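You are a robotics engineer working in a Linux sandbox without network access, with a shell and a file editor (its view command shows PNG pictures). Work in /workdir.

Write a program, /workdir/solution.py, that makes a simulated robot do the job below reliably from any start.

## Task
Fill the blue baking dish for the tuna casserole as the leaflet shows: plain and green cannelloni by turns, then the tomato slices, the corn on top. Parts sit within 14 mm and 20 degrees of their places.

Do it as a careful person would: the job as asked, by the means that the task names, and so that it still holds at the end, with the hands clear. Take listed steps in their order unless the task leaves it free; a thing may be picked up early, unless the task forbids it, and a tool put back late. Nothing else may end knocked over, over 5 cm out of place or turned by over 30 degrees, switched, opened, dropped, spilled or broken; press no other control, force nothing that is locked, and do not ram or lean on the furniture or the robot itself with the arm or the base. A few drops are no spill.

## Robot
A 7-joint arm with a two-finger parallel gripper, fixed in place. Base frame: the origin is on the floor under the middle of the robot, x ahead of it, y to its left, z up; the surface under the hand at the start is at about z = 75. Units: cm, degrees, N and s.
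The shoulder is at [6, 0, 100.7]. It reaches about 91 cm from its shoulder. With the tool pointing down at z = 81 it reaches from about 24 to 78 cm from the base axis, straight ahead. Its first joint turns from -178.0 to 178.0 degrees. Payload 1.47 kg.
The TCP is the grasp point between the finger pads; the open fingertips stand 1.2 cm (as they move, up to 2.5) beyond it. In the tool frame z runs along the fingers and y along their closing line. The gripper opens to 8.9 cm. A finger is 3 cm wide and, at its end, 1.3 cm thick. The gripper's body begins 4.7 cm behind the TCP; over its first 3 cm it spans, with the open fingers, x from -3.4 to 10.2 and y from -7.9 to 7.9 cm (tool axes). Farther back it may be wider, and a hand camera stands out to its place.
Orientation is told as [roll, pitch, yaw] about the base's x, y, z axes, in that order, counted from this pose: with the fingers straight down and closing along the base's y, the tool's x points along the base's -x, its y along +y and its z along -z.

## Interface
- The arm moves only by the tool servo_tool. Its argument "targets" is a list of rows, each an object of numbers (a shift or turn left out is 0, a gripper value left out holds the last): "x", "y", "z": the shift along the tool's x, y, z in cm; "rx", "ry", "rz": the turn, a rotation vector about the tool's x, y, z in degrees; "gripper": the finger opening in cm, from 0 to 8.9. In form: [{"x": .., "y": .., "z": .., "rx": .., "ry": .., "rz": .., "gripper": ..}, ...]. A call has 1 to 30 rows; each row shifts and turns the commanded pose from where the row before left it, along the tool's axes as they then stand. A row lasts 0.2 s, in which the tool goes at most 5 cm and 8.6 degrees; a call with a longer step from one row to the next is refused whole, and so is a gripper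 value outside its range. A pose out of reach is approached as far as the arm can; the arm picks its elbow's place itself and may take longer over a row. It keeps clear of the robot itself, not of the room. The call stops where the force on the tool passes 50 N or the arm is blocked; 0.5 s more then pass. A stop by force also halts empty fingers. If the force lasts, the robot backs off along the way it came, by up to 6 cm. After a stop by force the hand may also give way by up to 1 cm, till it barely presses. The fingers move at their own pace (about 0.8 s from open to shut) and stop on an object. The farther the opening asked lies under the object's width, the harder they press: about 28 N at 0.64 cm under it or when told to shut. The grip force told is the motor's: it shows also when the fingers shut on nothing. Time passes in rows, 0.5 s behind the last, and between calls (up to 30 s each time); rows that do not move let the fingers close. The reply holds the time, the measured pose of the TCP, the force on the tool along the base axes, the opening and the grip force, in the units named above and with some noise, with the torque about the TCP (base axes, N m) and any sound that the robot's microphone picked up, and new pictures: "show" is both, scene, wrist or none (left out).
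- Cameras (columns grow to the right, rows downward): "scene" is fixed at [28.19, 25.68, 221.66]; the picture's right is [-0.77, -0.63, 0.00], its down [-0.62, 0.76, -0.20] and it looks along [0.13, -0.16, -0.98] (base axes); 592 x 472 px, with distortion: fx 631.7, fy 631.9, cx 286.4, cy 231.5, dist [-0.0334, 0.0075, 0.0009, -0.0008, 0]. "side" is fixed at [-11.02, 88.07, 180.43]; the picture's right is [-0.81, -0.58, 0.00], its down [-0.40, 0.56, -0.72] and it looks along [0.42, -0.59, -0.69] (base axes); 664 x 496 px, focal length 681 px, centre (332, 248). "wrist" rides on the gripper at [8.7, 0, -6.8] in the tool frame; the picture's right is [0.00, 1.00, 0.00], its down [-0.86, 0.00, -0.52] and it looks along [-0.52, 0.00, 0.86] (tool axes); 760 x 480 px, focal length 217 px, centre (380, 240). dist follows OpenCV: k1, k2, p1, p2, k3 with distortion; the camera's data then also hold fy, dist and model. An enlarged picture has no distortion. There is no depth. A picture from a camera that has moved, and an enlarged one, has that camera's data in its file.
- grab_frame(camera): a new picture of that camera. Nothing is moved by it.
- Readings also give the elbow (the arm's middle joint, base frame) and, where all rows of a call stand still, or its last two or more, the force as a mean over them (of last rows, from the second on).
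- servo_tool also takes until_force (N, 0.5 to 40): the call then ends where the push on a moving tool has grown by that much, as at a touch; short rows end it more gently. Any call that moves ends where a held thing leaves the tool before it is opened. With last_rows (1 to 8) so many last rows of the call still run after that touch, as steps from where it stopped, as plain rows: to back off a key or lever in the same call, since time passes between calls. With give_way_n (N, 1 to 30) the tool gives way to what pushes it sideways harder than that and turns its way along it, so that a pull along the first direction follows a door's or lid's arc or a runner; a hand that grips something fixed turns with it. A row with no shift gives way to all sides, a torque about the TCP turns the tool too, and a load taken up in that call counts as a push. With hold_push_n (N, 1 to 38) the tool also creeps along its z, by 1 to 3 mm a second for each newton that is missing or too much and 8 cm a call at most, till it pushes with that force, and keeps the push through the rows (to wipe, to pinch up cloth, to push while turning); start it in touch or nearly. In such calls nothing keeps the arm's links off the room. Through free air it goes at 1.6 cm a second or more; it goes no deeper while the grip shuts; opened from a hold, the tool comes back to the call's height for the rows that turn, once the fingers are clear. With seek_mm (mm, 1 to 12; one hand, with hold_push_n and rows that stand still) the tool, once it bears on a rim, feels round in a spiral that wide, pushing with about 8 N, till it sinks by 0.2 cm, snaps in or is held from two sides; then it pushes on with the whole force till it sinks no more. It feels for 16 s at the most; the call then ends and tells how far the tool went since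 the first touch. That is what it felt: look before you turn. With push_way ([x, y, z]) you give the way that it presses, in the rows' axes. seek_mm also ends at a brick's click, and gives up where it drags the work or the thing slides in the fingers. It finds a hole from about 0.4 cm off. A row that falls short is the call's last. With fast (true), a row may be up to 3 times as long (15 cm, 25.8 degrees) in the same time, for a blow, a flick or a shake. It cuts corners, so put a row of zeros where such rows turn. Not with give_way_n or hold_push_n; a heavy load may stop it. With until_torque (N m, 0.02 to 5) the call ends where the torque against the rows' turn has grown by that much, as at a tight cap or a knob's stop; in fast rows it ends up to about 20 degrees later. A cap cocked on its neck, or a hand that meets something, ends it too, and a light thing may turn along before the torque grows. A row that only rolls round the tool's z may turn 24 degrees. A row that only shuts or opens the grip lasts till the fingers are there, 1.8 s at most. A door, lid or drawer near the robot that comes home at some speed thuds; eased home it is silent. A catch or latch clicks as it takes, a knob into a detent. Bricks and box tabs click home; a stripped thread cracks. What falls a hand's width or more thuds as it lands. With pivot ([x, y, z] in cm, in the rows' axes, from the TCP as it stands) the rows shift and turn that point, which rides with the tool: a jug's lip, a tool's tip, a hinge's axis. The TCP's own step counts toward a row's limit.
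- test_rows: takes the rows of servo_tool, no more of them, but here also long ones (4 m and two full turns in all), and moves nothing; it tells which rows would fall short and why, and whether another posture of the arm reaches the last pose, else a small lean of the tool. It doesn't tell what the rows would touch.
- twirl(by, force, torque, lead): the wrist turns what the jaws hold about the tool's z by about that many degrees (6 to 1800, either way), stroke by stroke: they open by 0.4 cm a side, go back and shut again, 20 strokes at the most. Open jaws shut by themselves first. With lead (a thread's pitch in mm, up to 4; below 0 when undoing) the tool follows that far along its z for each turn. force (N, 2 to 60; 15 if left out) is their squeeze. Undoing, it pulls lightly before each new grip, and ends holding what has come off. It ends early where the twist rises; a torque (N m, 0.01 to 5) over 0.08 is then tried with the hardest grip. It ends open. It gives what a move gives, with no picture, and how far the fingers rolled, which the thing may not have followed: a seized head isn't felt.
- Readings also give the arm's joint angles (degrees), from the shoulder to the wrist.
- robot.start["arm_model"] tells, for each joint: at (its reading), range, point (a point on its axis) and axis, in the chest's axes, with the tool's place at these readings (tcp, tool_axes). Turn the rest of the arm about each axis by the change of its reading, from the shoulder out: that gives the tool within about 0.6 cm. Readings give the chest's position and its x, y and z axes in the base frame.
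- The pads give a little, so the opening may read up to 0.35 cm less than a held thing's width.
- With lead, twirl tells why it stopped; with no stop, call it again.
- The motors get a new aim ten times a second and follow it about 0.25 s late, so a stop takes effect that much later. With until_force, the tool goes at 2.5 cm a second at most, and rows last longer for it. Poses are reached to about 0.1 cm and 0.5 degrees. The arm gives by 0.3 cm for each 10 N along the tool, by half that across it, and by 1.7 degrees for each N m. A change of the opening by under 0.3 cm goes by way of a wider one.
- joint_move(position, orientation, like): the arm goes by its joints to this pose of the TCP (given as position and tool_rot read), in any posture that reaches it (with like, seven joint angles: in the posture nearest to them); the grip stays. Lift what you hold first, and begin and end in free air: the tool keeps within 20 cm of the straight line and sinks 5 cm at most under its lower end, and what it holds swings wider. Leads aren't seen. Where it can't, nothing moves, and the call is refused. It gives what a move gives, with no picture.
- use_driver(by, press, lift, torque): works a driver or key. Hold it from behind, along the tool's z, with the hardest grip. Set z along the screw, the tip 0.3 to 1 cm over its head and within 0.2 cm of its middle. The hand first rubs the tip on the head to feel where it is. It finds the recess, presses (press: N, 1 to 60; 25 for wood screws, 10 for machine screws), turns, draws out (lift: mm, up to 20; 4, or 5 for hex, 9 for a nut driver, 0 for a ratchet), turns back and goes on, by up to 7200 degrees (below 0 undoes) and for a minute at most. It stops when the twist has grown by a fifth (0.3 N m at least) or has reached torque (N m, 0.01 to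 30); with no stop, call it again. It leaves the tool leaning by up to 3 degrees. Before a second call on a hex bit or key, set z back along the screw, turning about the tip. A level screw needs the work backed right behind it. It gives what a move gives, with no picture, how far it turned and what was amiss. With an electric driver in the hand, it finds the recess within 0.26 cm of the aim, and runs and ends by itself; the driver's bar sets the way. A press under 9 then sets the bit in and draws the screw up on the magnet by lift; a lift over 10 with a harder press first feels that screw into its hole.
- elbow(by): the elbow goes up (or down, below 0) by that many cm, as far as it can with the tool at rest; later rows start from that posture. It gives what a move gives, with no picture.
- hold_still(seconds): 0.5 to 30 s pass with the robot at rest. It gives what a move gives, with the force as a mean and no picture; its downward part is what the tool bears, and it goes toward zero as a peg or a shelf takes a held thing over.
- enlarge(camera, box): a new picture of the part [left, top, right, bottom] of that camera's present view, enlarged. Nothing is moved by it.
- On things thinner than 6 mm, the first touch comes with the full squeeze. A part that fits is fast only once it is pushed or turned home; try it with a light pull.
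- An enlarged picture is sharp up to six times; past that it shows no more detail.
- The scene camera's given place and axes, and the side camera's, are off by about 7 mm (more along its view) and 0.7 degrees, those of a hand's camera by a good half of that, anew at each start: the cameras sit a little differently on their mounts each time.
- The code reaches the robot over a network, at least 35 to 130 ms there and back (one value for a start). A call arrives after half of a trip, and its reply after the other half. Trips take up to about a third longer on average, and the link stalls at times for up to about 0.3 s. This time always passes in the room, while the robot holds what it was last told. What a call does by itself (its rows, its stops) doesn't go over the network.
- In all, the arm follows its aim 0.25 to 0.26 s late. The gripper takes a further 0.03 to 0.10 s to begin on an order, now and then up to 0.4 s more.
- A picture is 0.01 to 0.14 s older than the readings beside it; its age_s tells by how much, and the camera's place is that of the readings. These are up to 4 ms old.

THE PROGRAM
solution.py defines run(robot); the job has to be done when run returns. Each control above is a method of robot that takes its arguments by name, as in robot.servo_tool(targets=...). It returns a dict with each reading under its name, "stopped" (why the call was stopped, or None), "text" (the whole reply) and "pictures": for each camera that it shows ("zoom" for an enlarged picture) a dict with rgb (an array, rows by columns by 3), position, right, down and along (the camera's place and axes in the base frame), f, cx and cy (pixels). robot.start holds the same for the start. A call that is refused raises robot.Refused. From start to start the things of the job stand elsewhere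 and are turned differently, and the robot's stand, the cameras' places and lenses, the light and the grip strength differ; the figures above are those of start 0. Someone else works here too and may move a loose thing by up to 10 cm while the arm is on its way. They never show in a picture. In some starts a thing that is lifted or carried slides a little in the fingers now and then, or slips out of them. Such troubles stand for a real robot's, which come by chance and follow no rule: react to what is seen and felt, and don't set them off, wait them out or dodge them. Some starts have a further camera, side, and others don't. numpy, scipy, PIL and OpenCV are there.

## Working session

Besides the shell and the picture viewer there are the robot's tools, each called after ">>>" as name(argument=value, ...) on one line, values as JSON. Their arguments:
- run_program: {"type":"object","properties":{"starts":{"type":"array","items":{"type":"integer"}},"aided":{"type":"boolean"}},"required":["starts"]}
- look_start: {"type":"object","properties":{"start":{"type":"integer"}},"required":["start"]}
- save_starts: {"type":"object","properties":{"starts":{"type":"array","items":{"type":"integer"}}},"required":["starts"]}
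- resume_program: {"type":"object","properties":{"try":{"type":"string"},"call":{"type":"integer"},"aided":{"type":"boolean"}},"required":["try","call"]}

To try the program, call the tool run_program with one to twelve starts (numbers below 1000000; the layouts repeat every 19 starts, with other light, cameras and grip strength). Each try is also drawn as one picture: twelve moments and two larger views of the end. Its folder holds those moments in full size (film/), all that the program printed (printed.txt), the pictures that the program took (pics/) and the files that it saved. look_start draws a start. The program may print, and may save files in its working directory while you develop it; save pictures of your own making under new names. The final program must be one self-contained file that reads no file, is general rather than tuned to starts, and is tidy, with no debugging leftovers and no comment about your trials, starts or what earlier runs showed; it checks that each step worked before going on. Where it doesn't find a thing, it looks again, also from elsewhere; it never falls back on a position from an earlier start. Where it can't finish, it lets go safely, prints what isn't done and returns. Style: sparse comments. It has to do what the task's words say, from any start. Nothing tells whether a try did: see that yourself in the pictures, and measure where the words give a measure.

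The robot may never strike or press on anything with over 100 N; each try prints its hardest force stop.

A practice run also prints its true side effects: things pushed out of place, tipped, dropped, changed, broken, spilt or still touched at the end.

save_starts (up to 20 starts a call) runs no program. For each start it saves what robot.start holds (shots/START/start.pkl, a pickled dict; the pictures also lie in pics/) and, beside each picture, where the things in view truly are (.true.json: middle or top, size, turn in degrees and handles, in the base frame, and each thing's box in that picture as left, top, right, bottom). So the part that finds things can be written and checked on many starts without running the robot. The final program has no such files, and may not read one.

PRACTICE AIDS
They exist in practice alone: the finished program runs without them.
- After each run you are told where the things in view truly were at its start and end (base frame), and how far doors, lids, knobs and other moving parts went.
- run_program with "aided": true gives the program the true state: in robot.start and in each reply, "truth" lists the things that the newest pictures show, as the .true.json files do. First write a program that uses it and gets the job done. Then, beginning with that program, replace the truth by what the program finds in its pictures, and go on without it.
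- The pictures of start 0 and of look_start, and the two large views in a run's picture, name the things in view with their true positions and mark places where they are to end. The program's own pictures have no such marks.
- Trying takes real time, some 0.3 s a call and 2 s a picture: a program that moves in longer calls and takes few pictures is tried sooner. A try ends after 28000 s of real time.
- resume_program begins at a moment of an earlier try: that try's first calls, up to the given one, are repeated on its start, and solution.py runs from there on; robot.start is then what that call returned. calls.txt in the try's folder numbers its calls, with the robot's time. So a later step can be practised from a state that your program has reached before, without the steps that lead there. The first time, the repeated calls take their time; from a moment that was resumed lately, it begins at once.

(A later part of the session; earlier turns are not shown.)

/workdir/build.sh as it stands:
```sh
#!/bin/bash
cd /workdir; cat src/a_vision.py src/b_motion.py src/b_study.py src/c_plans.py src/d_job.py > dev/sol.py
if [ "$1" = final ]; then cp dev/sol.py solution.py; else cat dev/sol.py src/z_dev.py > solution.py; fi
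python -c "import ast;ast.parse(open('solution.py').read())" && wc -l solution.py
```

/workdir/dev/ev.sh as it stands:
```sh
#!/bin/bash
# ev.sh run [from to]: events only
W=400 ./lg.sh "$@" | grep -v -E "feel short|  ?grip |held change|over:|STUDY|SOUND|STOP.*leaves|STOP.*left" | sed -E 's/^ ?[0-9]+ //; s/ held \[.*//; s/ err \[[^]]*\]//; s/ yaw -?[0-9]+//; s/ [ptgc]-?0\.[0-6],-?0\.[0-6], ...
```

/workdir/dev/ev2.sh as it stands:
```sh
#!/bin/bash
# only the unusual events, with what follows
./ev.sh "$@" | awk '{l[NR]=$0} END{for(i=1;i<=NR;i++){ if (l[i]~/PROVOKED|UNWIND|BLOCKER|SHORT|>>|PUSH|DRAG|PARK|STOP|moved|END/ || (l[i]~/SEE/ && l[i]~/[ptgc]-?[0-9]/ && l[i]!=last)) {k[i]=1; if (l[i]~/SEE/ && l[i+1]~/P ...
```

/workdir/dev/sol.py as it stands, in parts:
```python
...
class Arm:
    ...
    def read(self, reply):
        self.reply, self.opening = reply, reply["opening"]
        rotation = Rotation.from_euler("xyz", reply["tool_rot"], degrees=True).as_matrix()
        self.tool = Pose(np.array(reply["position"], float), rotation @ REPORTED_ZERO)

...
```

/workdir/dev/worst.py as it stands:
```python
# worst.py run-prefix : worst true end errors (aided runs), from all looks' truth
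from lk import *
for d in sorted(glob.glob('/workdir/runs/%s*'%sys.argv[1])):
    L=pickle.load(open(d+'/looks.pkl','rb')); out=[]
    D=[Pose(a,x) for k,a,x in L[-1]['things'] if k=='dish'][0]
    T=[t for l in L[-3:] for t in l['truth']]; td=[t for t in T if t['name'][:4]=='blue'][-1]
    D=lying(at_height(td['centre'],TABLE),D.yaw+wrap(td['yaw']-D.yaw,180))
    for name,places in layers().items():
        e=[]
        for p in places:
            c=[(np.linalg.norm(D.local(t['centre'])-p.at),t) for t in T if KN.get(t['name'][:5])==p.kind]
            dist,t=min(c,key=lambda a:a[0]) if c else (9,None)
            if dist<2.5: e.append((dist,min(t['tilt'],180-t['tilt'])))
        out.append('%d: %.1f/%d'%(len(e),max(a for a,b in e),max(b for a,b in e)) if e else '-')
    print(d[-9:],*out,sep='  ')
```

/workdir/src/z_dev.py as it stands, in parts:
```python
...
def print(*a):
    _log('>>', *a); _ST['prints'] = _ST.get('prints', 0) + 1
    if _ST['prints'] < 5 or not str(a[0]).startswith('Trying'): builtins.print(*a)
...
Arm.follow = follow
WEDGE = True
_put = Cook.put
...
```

>>> run_program(starts=[2055,2061,2050,2052,2056,2057,2058,2060], aided=true)

```text
start 2055: the program ran to its end; ended at 1097 s after 491 calls; force stops 0; side effects: none; picture: runs/031_start2055/film.png
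truly, at the start (base frame, cm): blue baking dish middle [46.0, -0.4, 78.1], turned -9.0 degrees; plain cannelloni middle [42.4, 36.1, 77.2], turned -130.0 degrees; spinach cannelloni middle [57.0, 35.0, 76.9], turned -106.0 degrees; plain cannelloni middle [34.0, 27.5, 77.2], turned -88.0 degrees; spinach cannelloni middle [47.8, 27.7, 77.2], turned -87.0 degrees; plain cannelloni middle [35.8, 21.0, 77.2], turned -108.0 degrees; spinach cannelloni middle [44.7, 12.6, 76.2], turned 88.0 degrees; tomato slice middle [29.9, -20.5, 76.3], turned -43.0 degrees; corn wheel middle [48.4, -21.6, 76.7], turned 106.0 degrees; tomato slice middle [40.7, -21.6, 76.3], turned 124.0 degrees; corn wheel middle [55.7, -21.6, 76.7], turned 103.0 degrees; tomato slice middle [33.4, -29.4, 76.3], turned 144.0 degrees; corn wheel middle [52.9, -29.2, 76.7], turned 74.0 degrees; tomato slice middle [40.7, -29.4, 76.3], turned 137.0 degrees; corn wheel middle [49.5, -37.4, 76.7], turned 96.0 degrees; tomato slice middle [30.9, -38.1, 76.3], turned -88.0 degrees
truly, at the end (base frame, cm): blue baking dish middle [46.0, -0.4, 78.1], turned -9.0 degrees; plain cannelloni middle [41.1, 0.4, 76.8], turned 171.0 degrees; spinach cannelloni middle [38.0, 1.0, 76.8], turned -9.0 degrees; plain cannelloni middle [47.6, -0.8, 76.8], turned -9.0 degrees; spinach cannelloni middle [44.2, -0.1, 76.8], turned -9.0 degrees; plain cannelloni middle [54.3, -1.9, 76.8], turned -9.0 degrees; spinach cannelloni middle [50.7, -1.1, 76.8], turned 171.0 degrees; tomato slice middle [38.9, -2.1, 78.5], turned 23.0 degrees; corn wheel middle [52.6, -4.3, 79.9], turned 127.0 degrees; tomato slice middle [52.6, -4.3, 78.5], turned 131.0 degrees; corn wheel middle [38.9, -2.0, 79.9], turned 108.0 degrees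; tomato slice middle [45.8, -3.1, 78.5], turned 180.0 degrees; corn wheel middle [45.7, -3.2, 79.9], turned 2.0 degrees; tomato slice middle [53.2, 1.6, 78.5], turned 177.0 degrees; corn wheel middle [53.3, 1.5, 79.9], turned 132.0 degrees; tomato slice middle [46.6, 2.4, 78.5], turned -37.0 degrees
Trying again: the tomato part slipped out.
Trying again: the corn part slipped out.
The dish is filled.

start 2061: the program ran to its end; ended at 1128 s after 519 calls; force stops 0; side effects: none; picture: runs/031_start2061/film.png
truly, at the start (base frame, cm): blue baking dish middle [37.6, 37.1, 78.1], turned -45.0 degrees; plain cannelloni middle [0.9, 49.4, 77.2], turned -63.0 degrees; spinach cannelloni middle [20.2, 78.2, 76.2], turned -117.0 degrees; plain cannelloni middle [10.6, 47.5, 77.2], turned -43.0 degrees; spinach cannelloni middle [20.2, 57.4, 77.2], turned -42.0 degrees; plain cannelloni middle [10.5, 40.0, 77.2], turned 136.0 degrees; spinach cannelloni middle [24.7, 53.1, 77.2], turned -44.0 degrees; tomato slice middle [36.6, 10.1, 76.0], turned 116.0 degrees; corn wheel middle [28.3, 22.2, 75.9], turned 5.0 degrees; tomato slice middle [49.1, 19.7, 76.3], turned -87.0 degrees; corn wheel middle [37.3, 19.7, 75.9], turned 141.0 degrees; tomato slice middle [47.9, 6.4, 76.3], turned -171.0 degrees; corn wheel middle [61.5, 17.8, 76.7], turned -28.0 degrees; tomato slice middle [53.1, 11.5, 76.3], turned -178.0 degrees; corn wheel middle [75.6, 29.6, 75.9], turned 141.0 degrees; tomato slice middle [51.2, -4.1, 76.0], turned -113.0 degrees
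truly, at the end (base frame, cm): blue baking dish middle [37.6, 37.1, 78.1], turned -45.0 degrees; plain cannelloni middle [41.0, 33.4, 76.8], turned -46.0 degrees; spinach cannelloni middle [38.9, 35.9, 76.8], turned 135.0 degrees; plain cannelloni middle [36.4, 38.3, 76.8], turned -46.0 degrees; spinach cannelloni middle [43.4, 31.4, 76.8], turned -46.0 degrees; plain cannelloni middle [31.6, 42.9, 76.8], turned 136.0 degrees; spinach cannelloni middle [34.1, 40.6, 76.8], turned -46.0 degrees; tomato slice middle [44.5, 34.3, 78.5], turned 147.0 degrees; corn wheel middle [34.7, 43.8, 79.9], turned 21.0 degrees; tomato slice middle [34.8, 43.9, 78.5], turned -57.0 degrees; corn wheel middle [44.9, 34.2, 79.9], turned 156.0 degrees; tomato slice middle [30.7, 39.8, 78.5], turned -127.0 degrees; corn wheel middle [40.5, 30.1, 79.9], turned 1.0 degrees; tomato slice middle [39.7, 39.2, 78.5], turned -148.0 degrees; corn wheel middle [35.7, 35.1, 79.9], turned 170.0 degrees; tomato slice middle [35.7, 35.1, 78.5], turned -81.0 degrees
Trying again: the green part isn't where it was.
Trying again: the tomato part slipped out.
Trying again: the corn part slipped out.
The dish is filled.

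start 2050: the program ran to its end; ended at 1142 s after 523 calls; force stops 0; side effects: none; picture: runs/031_start2050/film.png
truly, at the start (base frame, cm): blue baking dish middle [46.3, -9.3, 78.1], turned -88.0 degrees; plain cannelloni middle [31.5, 24.6, 77.2], turned 96.0 degrees; spinach cannelloni middle [68.7, 18.7, 76.2], turned -122.0 degrees; plain cannelloni middle [33.8, 18.2, 77.2], turned -87.0 degrees; spinach cannelloni middle [47.6, 18.6, 77.2], turned -86.0 degrees; plain cannelloni middle [34.0, 12.0, 77.2], turned -88.0 degrees; spinach cannelloni middle [47.7, 12.4, 77.2], turned -88.0 degrees; tomato slice middle [31.8, -15.0, 75.5], turned -64.0 degrees; corn wheel middle [62.7, -48.8, 75.9], turned 29.0 degrees; tomato slice middle [38.4, -33.1, 76.3], turned 126.0 degrees; corn wheel middle [53.2, -31.7, 76.7], turned -71.0 degrees; tomato slice middle [31.4, -41.2, 76.3], turned 146.0 degrees; corn wheel middle [46.9, -34.9, 76.7], turned 177.0 degrees; tomato slice middle [38.7, -40.9, 76.3], turned 139.0 degrees; corn wheel middle [54.0, -45.0, 76.7], turned -79.0 degrees; tomato slice middle [31.7, -49.0, 76.3], turned 121.0 degrees
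truly, at the end (base frame, cm): blue baking dish middle [46.3, -9.3, 78.1], turned -88.0 degrees; plain cannelloni middle [46.1, -14.5, 76.8], turned 93.0 degrees; spinach cannelloni middle [46.6, -17.7, 76.8], turned -87.0 degrees; plain cannelloni middle [46.2, -7.7, 76.8], turned -88.0 degrees; spinach cannelloni middle [46.3, -11.0, 76.8], turned -88.0 degrees; plain cannelloni middle [45.9, -1.1, 76.8], turned -87.0 degrees; spinach cannelloni middle [46.1, -4.3, 76.8], turned -88.0 degrees; tomato slice middle [48.9, -2.7, 78.5], turned -77.0 degrees; corn wheel middle [43.4, -9.5, 79.9], turned 61.0 degrees; tomato slice middle [49.3, -16.4, 78.5], turned 160.0 degrees; corn wheel middle [48.6, -2.5, 79.9], turned -38.0 degrees; tomato slice middle [43.4, -2.6, 78.5], turned 179.0 degrees; corn wheel middle [49.0, -16.1, 79.9], turned -163.0 degrees; tomato slice middle [49.4, -9.3, 78.5], turned 157.0 degrees; corn wheel middle [49.0, -9.3, 79.9], turned -62.0 degrees; tomato slice middle [43.5, -9.5, 78.5], turned 139.0 degrees
Trying again: the tomato part slipped out.
Trying again: the fingers missed the tomato part.
Trying again: the corn part slipped out.
The dish is filled.

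start 2052: the program ran to its end; ended at 1156 s after 548 calls; force stops 0; side effects: none; picture: runs/031_start2052/film.png
truly, at the start (base frame, cm): blue baking dish middle [50.7, 5.5, 78.1], turned -82.0 degrees; plain cannelloni middle [39.7, 42.7, 77.2], turned 94.0 degrees; spinach cannelloni middle [52.7, 44.1, 77.0], turned -170.0 degrees; plain cannelloni middle [42.8, 34.8, 77.2], turned -85.0 degrees; spinach cannelloni middle [62.0, 34.2, 76.7], turned 49.0 degrees; plain cannelloni middle [36.5, 27.2, 77.2], turned -91.0 degrees; spinach cannelloni middle [50.3, 26.8, 77.2], turned -91.0 degrees; tomato slice middle [33.4, -16.6, 76.3], turned 145.0 degrees; corn wheel middle [66.3, -23.1, 75.9], turned 21.0 degrees; tomato slice middle [40.7, -16.6, 76.3], turned 124.0 degrees; corn wheel middle [55.7, -13.5, 76.7], turned -178.0 degrees; tomato slice middle [33.4, -24.4, 76.3], turned 144.0 degrees; corn wheel middle [32.9, 2.0, 75.9], turned 115.0 degrees; tomato slice middle [45.5, -24.4, 76.3], turned 84.0 degrees; corn wheel middle [55.7, -24.4, 76.7], turned 106.0 degrees; tomato slice middle [27.6, -36.7, 76.0], turned 162.0 degrees
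truly, at the end (base frame, cm): blue baking dish middle [50.7, 5.5, 78.1], turned -82.0 degrees; plain cannelloni middle [51.6, 0.4, 76.8], turned 96.0 degrees; spinach cannelloni middle [52.1, -2.9, 76.8], turned 98.0 degrees; plain cannelloni middle [49.4, 14.0, 76.8], turned -82.0 degrees; spinach cannelloni middle [50.9, 4.0, 76.8], turned 99.0 degrees; plain cannelloni middle [50.3, 7.2, 76.8], turned -80.0 degrees; spinach cannelloni middle [50.3, 10.3, 76.8], turned -80.0 degrees; tomato slice middle [53.5, 6.1, 78.5], turned -146.0 degrees; corn wheel middle [48.9, -1.8, 79.9], turned 73.0 degrees; tomato slice middle [53.1, 13.0, 78.5], turned -177.0 degrees; corn wheel middle [54.5, -0.7, 79.9], turned 125.0 degrees; tomato slice middle [46.9, 11.9, 78.5], turned -154.0 degrees; corn wheel middle [52.9, 12.8, 79.9], turned 154.0 degrees; tomato slice middle [54.8, -0.5, 78.5], turned 98.0 degrees; corn wheel middle [53.5, 6.1, 79.9], turned 155.0 degrees; tomato slice middle [47.9, 5.2, 78.5], turned 156.0 degrees
Trying again: the green part slipped out.
Trying again: the tomato part slipped out.
Trying again: the corn part slipped out.
Trying again: the corn part slipped out.
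The dish is filled.

start 2056: the program ran to its end; ended at 1304 s after 569 calls; force stops 0; side effects: none; picture: runs/031_start2056/film.png
truly, at the start (base frame, cm): blue baking dish middle [44.7, 30.0, 78.1], turned -45.0 degrees; plain cannelloni middle [6.8, 46.4, 76.8], turned 106.0 degrees; spinach cannelloni middle [15.1, 56.7, 76.2], turned -46.0 degrees; plain cannelloni middle [19.0, 40.7, 77.2], turned -48.0 degrees; spinach cannelloni middle [24.8, 53.7, 77.2], turned 108.0 degrees; plain cannelloni middle [23.7, 30.6, 76.2], turned 124.0 degrees; spinach cannelloni middle [32.1, 45.7, 77.2], turned 97.0 degrees; tomato slice middle [46.0, 4.1, 76.3], turned 156.0 degrees; corn wheel middle [75.6, 9.5, 76.7], turned 164.0 degrees; tomato slice middle [54.7, 10.0, 76.3], turned 169.0 degrees; corn wheel middle [63.9, 23.4, 76.7], turned -110.0 degrees; tomato slice middle [55.0, -0.7, 76.3], turned -171.0 degrees; corn wheel middle [65.6, 9.9, 76.7], turned 136.0 degrees; tomato slice middle [60.2, 4.5, 76.3], turned -178.0 degrees; corn wheel middle [60.2, 16.2, 76.7], turned 86.0 degrees; tomato slice middle [60.5, -6.2, 76.3], turned 164.0 degrees
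truly, at the end (base frame, cm): blue baking dish middle [44.7, 30.0, 78.1], turned -45.0 degrees; plain cannelloni middle [48.3, 26.4, 76.8], turned 136.0 degrees; spinach cannelloni middle [50.5, 24.1, 76.8], turned -44.0 degrees; plain cannelloni middle [43.5, 31.2, 76.8], turned -46.0 degrees; spinach cannelloni middle [46.0, 28.7, 76.8], turned 135.0 degrees; plain cannelloni middle [38.9, 35.9, 76.8], turned 136.0 degrees; spinach cannelloni middle [41.2, 33.6, 76.8], turned 136.0 degrees; tomato slice middle [41.9, 36.8, 78.5], turned 157.0 degrees; corn wheel middle [47.6, 22.9, 79.9], turned 105.0 degrees; tomato slice middle [51.5, 27.3, 78.5], turned -176.0 degrees; corn wheel middle [41.8, 36.8, 79.9], turned -78.0 degrees; tomato slice middle [38.0, 32.7, 78.5], turned -111.0 degrees; corn wheel middle [46.6, 32.0, 79.9], turned 168.0 degrees; tomato slice middle [46.6, 32.3, 78.5], turned -132.0 degrees; corn wheel middle [51.6, 26.9, 79.9], turned 132.0 degrees; tomato slice middle [42.8, 27.9, 78.5], turned -151.0 degrees
Trying again: the tomato part slipped out.
Trying again: the fingers missed the tomato part.
Trying again: the fingers missed the tomato part.
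Trying again: the fingers missed the tomato part.
The dish is filled.

start 2057: the program ran to its end; ended at 1237 s after 573 calls; force stops 0; side effects: none; picture: runs/031_start2057/film.png
truly, at the start (base frame, cm): blue baking dish middle [47.4, -16.0, 78.1], turned -89.0 degrees; plain cannelloni middle [38.6, 22.8, 76.7], turned -40.0 degrees; spinach cannelloni middle [51.7, 16.1, 77.2], turned -89.0 degrees; plain cannelloni middle [27.3, 13.1, 76.2], turned -171.0 degrees; spinach cannelloni middle [51.9, 9.9, 77.2], turned -86.0 degrees; plain cannelloni middle [38.3, 3.2, 77.2], turned -87.0 degrees; spinach cannelloni middle [52.1, 3.7, 77.2], turned -88.0 degrees; tomato slice middle [29.5, -32.4, 76.1], turned -171.0 degrees; corn wheel middle [47.4, -36.4, 76.7], turned 108.0 degrees; tomato slice middle [39.7, -36.7, 76.3], turned 126.0 degrees; corn wheel middle [50.0, -53.5, 76.7], turned 58.0 degrees; tomato slice middle [28.5, -44.4, 76.2], turned 148.0 degrees; corn wheel middle [47.7, -44.2, 76.7], turned 93.0 degrees; tomato slice middle [40.0, -44.5, 76.3], turned 139.0 degrees; corn wheel middle [56.8, -45.1, 76.7], turned 25.0 degrees; tomato slice middle [30.8, -54.4, 76.3], turned 7.0 degrees
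truly, at the end (base frame, cm): blue baking dish middle [47.4, -16.0, 78.1], turned -89.0 degrees; plain cannelloni middle [47.4, -20.9, 76.8], turned -88.0 degrees; spinach cannelloni middle [47.5, -24.5, 76.8], turned -88.0 degrees; plain cannelloni middle [47.5, -14.6, 76.8], turned 92.0 degrees; spinach cannelloni middle [47.6, -17.7, 76.8], turned -88.0 degrees; plain cannelloni middle [47.1, -7.8, 76.8], turned -88.0 degrees; spinach cannelloni middle [47.2, -11.0, 76.8], turned -89.0 degrees; tomato slice middle [50.4, -22.7, 78.5], turned -136.0 degrees; corn wheel middle [50.1, -9.0, 79.9], turned 135.0 degrees; tomato slice middle [50.3, -9.3, 78.5], turned -157.0 degrees; corn wheel middle [44.4, -9.4, 79.9], turned 85.0 degrees; tomato slice middle [50.5, -16.0, 78.5], turned 120.0 degrees; corn wheel middle [50.3, -23.0, 79.9], turned 110.0 degrees; tomato slice middle [44.4, -9.3, 78.5], turned -175.0 degrees; corn wheel middle [50.3, -16.0, 79.9], turned 41.0 degrees; tomato slice middle [44.7, -16.2, 78.5], turned 39.0 degrees
Trying again: the tomato part slipped out.
Trying again: the corn part slipped out.
The dish is filled.

start 2058: the program ran to its end; ended at 1098 s after 506 calls; force stops 0; side effects: none; picture: runs/031_start2058/film.png
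truly, at the start (base frame, cm): blue baking dish middle [34.1, 40.6, 78.1], turned -45.0 degrees; plain cannelloni middle [-3.3, 60.3, 76.8], turned 166.0 degrees; spinach cannelloni middle [7.7, 67.7, 77.2], turned 136.0 degrees; plain cannelloni middle [6.2, 52.9, 77.2], turned -42.0 degrees; spinach cannelloni middle [16.8, 66.6, 77.2], turned -45.0 degrees; plain cannelloni middle [12.8, 47.4, 77.2], turned 144.0 degrees; spinach cannelloni middle [24.2, 59.4, 77.2], turned -52.0 degrees; tomato slice middle [26.0, 25.8, 75.5], turned -38.0 degrees; corn wheel middle [51.8, 41.3, 75.9], turned 12.0 degrees; tomato slice middle [44.8, 24.1, 76.3], turned -155.0 degrees; corn wheel middle [63.7, 35.0, 75.9], turned 164.0 degrees; tomato slice middle [40.2, 12.7, 76.3], turned -54.0 degrees; corn wheel middle [55.6, 20.9, 76.7], turned 135.0 degrees; tomato slice middle [50.0, 15.6, 76.3], turned -180.0 degrees; corn wheel middle [61.1, 27.1, 76.7], turned 144.0 degrees; tomato slice middle [46.2, 3.3, 76.3], turned -114.0 degrees
truly, at the end (base frame, cm): blue baking dish middle [34.1, 40.6, 78.1], turned -45.0 degrees; plain cannelloni middle [33.0, 41.7, 76.8], turned 136.0 degrees; spinach cannelloni middle [40.0, 34.8, 76.8], turned 135.0 degrees; plain cannelloni middle [37.7, 36.9, 76.8], turned -45.0 degrees; spinach cannelloni middle [35.4, 39.4, 76.8], turned -45.0 degrees; plain cannelloni middle [28.1, 46.4, 76.8], turned 135.0 degrees; spinach cannelloni middle [30.4, 44.2, 76.8], turned -44.0 degrees; tomato slice middle [31.4, 47.3, 78.5], turned -87.0 degrees; corn wheel middle [31.2, 47.4, 79.9], turned 42.0 degrees; tomato slice middle [41.0, 37.7, 78.5], turned -110.0 degrees; corn wheel middle [27.2, 43.5, 79.9], turned 179.0 degrees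; tomato slice middle [36.2, 42.4, 78.5], turned 22.0 degrees; corn wheel middle [41.0, 37.3, 79.9], turned 120.0 degrees; tomato slice middle [27.2, 43.3, 78.5], turned -135.0 degrees; corn wheel middle [36.1, 42.3, 79.9], turned 173.0 degrees; tomato slice middle [32.1, 38.5, 78.5], turned -101.0 degrees
Trying again: the tomato part slipped out.
Trying again: the fingers missed the tomato part.
Trying again: the corn part slipped out.
The dish is filled.

start 2060: the program ran to its end; ended at 1161 s after 523 calls; force stops 0; side effects: none; picture: runs/031_start2060/film.png
truly, at the start (base frame, cm): blue baking dish middle [47.8, -5.4, 78.1], turned -90.0 degrees; plain cannelloni middle [37.7, 34.6, 76.8], turned 31.0 degrees; spinach cannelloni middle [48.9, 31.4, 77.2], turned 19.0 degrees; plain cannelloni middle [36.5, 22.1, 77.2], turned -88.0 degrees; spinach cannelloni middle [50.3, 22.2, 77.2], turned -87.0 degrees; plain cannelloni middle [31.4, 12.3, 77.2], turned 159.0 degrees; spinach cannelloni middle [44.0, 8.3, 76.2], turned -90.0 degrees; tomato slice middle [32.5, -8.0, 75.5], turned -33.0 degrees; corn wheel middle [59.3, -16.7, 75.9], turned -4.0 degrees; tomato slice middle [38.7, -24.2, 76.3], turned 97.0 degrees; corn wheel middle [56.9, -33.7, 76.7], turned 161.0 degrees; tomato slice middle [28.1, -31.0, 76.0], turned -109.0 degrees; corn wheel middle [69.7, -30.6, 75.9], turned -127.0 degrees; tomato slice middle [40.7, -34.4, 76.3], turned 137.0 degrees; corn wheel middle [71.3, -40.0, 75.9], turned 90.0 degrees; tomato slice middle [33.4, -42.2, 76.3], turned 119.0 degrees
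truly, at the end (base frame, cm): blue baking dish middle [47.8, -5.4, 78.1], turned -90.0 degrees; plain cannelloni middle [47.8, -10.5, 76.8], turned -89.0 degrees; spinach cannelloni middle [47.8, -0.4, 76.8], turned -90.0 degrees; plain cannelloni middle [47.7, -3.6, 76.8], turned -90.0 degrees; spinach cannelloni middle [47.8, -7.2, 76.8], turned -90.0 degrees; plain cannelloni middle [48.1, 3.0, 76.8], turned 90.0 degrees; spinach cannelloni middle [47.9, -14.2, 76.8], turned -90.0 degrees; tomato slice middle [50.5, 1.7, 78.5], turned -2.0 degrees; corn wheel middle [50.5, 1.9, 79.9], turned 12.0 degrees; tomato slice middle [50.6, -12.0, 78.5], turned 157.0 degrees; corn wheel middle [50.5, -5.3, 79.9], turned -169.0 degrees; tomato slice middle [45.1, 1.5, 78.5], turned -65.0 degrees; corn wheel middle [44.8, -5.4, 79.9], turned -112.0 degrees; tomato slice middle [50.7, -5.4, 78.5], turned -166.0 degrees; corn wheel middle [45.1, -12.4, 79.9], turned 120.0 degrees; tomato slice middle [44.9, -5.5, 78.5], turned 164.0 degrees
Trying again: the tomato part slipped out.
Trying again: the corn part slipped out.
The dish is filled.
```

```bash
cd /workdir/dev; python worst.py 031; grep -c UNWIND ../runs/031*/log.txt; grep -h "UNWIND\|SHORT\|moved" ../runs/031*/log.txt | cut -c1-150; python - <<'E'
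import glob,re,numpy as np
for d in sorted(glob.glob('../runs/031*')):
    J=np.array([[int(x) for x in m.split()] for m in re.findall(r"J \[([^\]]*)\]",open(d+'/log.txt').read())]); print(d[-9:],'min',J.min(0),'max',J.max(0))
E
./ev2.sh 031_start2056
```

```text
start2050  6: 0.6/0  5: 0.5/0  4: 0.4/0
start2052  6: 0.5/0  5: 0.6/0  4: 0.4/0
start2055  6: 0.6/0  5: 0.4/0  4: 0.3/0
start2056  6: 0.5/0  5: 0.4/0  4: 0.2/0
start2057  6: 0.6/0  5: 0.4/0  4: 0.4/0
start2058  6: 0.5/0  5: 0.4/0  4: 0.3/0
start2060  6: 0.5/0  5: 0.4/0  4: 0.3/0
start2061  6: 0.6/0  5: 0.3/0  4: 0.4/0
../runs/031_start2050/log.txt:1
../runs/031_start2052/log.txt:1
../runs/031_start2055/log.txt:2
../runs/031_start2056/log.txt:1
../runs/031_start2057/log.txt:3
../runs/031_start2058/log.txt:1
../runs/031_start2060/log.txt:0
../runs/031_start2061/log.txt:0
  268 #114 UNWIND [-19 -10   0 101   0  89   0] [ 45.67 -13.71 113.  ]
  110 #38 UNWIND [ 15 -10   2 101   0  89   0] [ 46.27  11.89 112.96]
  260 #114 UNWIND [  0 -10   0 101   0  89   0] [ 47.96   0.43 113.01]
 1018 #461 UNWIND [  5 -10   1 101   0  89   0] [ 47.8    4.23 112.99]
  190 #76 UNWIND [ 38 -10   2 101   0  89   0] [ 38.3   26.87 113.02]
  584 #269 UNWIND [-16 -10   1 101   0  89   0] [ 46.6  -10.75 113.06]
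 1028 #476 UNWIND [ 14 -10   0 101   0  89   0] [ 46.66  10.57 112.98]
 1165 #543 UNWIND [-41 -10   0 101   0  89   0] [ 37.73 -27.47 112.97]
  560 #235 UNWIND [ 38 -10   1 101   0  89   0] [ 38.86  26.14 113.04]
start2050 min [-40 -45 -44  49 -49  37 -56] max [ 32  62  79 162  54  73  93]
start2052 min [-95 -24 -44  58 -22  36 -63] max [ 53  54 136 167  22  74  89]
start2055 min [-92 -42 -35  64 -57  37 -79] max [ 37  60 110 158  52  72 102]
start2056 min [-59 -11  -6  51 -31  28 -64] max [ 72  58 110 153  17  70  86]
start2057 min [-149  -28  -26   57  -37    5  -97] max [ 14  62  99 164  42  69  32]
start2058 min [-20 -17 -14  59 -43  24 -54] max [ 64  60  65 156  22  74  75]
start2060 min [-46 -33 -37  54 -35  14 -82] max [ 32  58  58 172  33  69  40]
start2061 min [-70 -23  13  51 -61  33 -50] max [ 60  70 100 162  29  60  87]
#76 UNWIND [38 -10 2 101 0 89 0] [38.3 26.87 113.02]
#143 SEE p0.7,-0.0,-0.0/0(0.5) . . . . .
#239 PROVOKED at [9.77 2.15 9.46] tomato
#249 SEE . . . . t2.6,-0.6,2.3/22(0.1)
#249 PICK tomato [9.63 2.22 5.78] tilt 22/0
#254 >> the fingers missed the tomato part.
#264 SEE . . . . t2.4,-0.4,2.3/19(0.1)
#264 PICK tomato [9.42 2.44 5.75] tilt 19/0
#269 >> the fingers missed the tomato part.
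#279 SEE . . . . t2.1,-0.0,2.2/18(0.1)
#279 PICK tomato [9.05 2.77 5.65] tilt 18/0
#284 >> the fingers missed the tomato part.
#294 SEE . . . . t2.0,-0.0,1.1/2(0.1)
#294 DRAG [-4.5 -0.] tomato [8.98 2.76 4.62] tilt 2/0
#308 SEE . . . . t-2.0,0.1,1.0/1(0.3)
#308 PICK tomato [4.99 2.88 4.48] tilt 1/0
#320 PARK True
#472 PROVOKED at [-10.26 1.62 9.66] corn
#482 SEE . c-3.0,-1.2,2.1/6(3.9) . . .
#482 PICK corn [-10.03 1.59 6.97] tilt 6/7
#494 PARK True
#539 PARK True
#570 >> The dish is filled.
#570 END cpu 912
```

```bash
cd /workdir; sed -i 's/^WEDGE = True/WEDGE = False/' src/z_dev.py; cp -r src src_v4; ./build.sh final; awk 'length>120{print FILENAME": "FNR}' solution.py; python - <<'E'
import ast,re
s=open('/workdir/solution.py').read(); t=ast.parse(s)
names=[n.name for n in ast.walk(t) if isinstance(n,(ast.FunctionDef,ast.ClassDef))]
for n in t.body:
    if isinstance(n,ast.Assign): names+=[x.id for tg in n.targets for x in ast.walk(tg) if isinstance(x,ast.Name)]
    if isinstance(n,(ast.Import,ast.ImportFrom)): names+=[a.asname or a.name for a in n.names]
print('unused',[n for n in set(names) if len(re.findall(r'\b%s\b'%n,s))<2])
for f in ast.walk(t):
    if isinstance(f,ast.FunctionDef):
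        st={x.id for x in ast.walk(f) if isinstance(x,ast.Name) and isinstance(x.ctx,ast.Store)}|{a.arg for a in f.args.args}
        ld={x.id for x in ast.walk(f) if isinstance(x,ast.Name) and isinstance(x.ctx,ast.Load)}
        if st-ld-{'_','self'}: print(f.name,st-ld)
E
grep -n "#" solution.py | grep -v -- "-----"; grep -n "open(\|truth\|pickle" solution.py; ls runs/031_start2060; head -c 600 runs/031_start2060/calls.txt
```

```text
1730 solution.py
unused ['run']
28:# Middle (across, up) and slant of each dish drawn on the leaflet.
37:# How far off (cm, degrees, cm in height) a part is let be, by how often its place has been corrected.
193:        # An overexposed channel is restored as for white, pasta or wood, whichever the others suggest.
201:        # Shaded flanks take on the table's hue.
303:        # The filling shows at the ends, so only the arcs that face the camera count.
318:        # Foreshortened stretches get fewer points.
334:        # The outer wall mirrors the table, and the handles break the outline at the ends.
347:    # A tube's place along its length is the least sure, so its ends are sought farther off.
359:    # The steepest change of the raw colours nearby places the edge within a pixel.
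819:            # Glare, or a tube of the other colour, may hide it and so says little against it.
855:        # A shaded flank looks much like a tilt, so a tilt alone needs more proof than a wrong height.
901:    # What is found first may claim another part's colour, so other orders are tried as well.
981:        # Where the part's middle lies on the pads: to one side, and behind their tips.
988:            # A slanted pad takes a slice near its low corner, which stays above the table.
1042:        # Depths count from the part's top to the middle of the leading edge.
1217:    # Moving and looking
1283:    # Finding things
1339:        # Right after a search from afar, less proof is needed that it is still there.
1443:    # Picking and placing
1532:        # The fingertips swing forward as they close. Beside a flat slice the table is felt for first.
1569:        # A slice held steeply is set down on its edge, to fall flat.
1577:                # A tube held on edge is set down rolled over, to fall flat.
1601:            # The tubes lie closer than drawn, which leaves room for a finger beside the last.
1658:    # The layers
1680:        # A part that lay on others is set aside till these have been looked at.
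calls.txt
film
film.png
log.txt
looks.pkl
pics
printed.txt
solution.py
studies.pkl
1 1.5 s servo_tool
2 4.7 s joint_move
3 5.9 s servo_tool
4 6.7 s servo_tool
5 8.8 s servo_tool
6 9.6 s servo_tool
7 12.0 s servo_tool
8 12.8 s servo_tool
9 15.1 s servo_tool
10 15.9 s servo_tool
11 24.4 s servo_tool
12 25.9 s servo_tool
13 29.1 s servo_tool
14 30.0 s servo_tool
15 33.2 s servo_tool
16 34.0 s servo_tool
17 64.3 s servo_tool
18 65.1 s servo_tool
19 68.2 s servo_tool
20 69.1 s servo_tool
21 72.0 s servo_tool
22 72.8 s servo_tool
23 75.4 s servo_tool
24 76.2 s servo_tool
25 79.2 s servo_tool
26 80.6 s servo_tool
27 81.6 s servo_tool
28 83.0 s servo_tool
29 85.6 s servo_tool
30 86.
```

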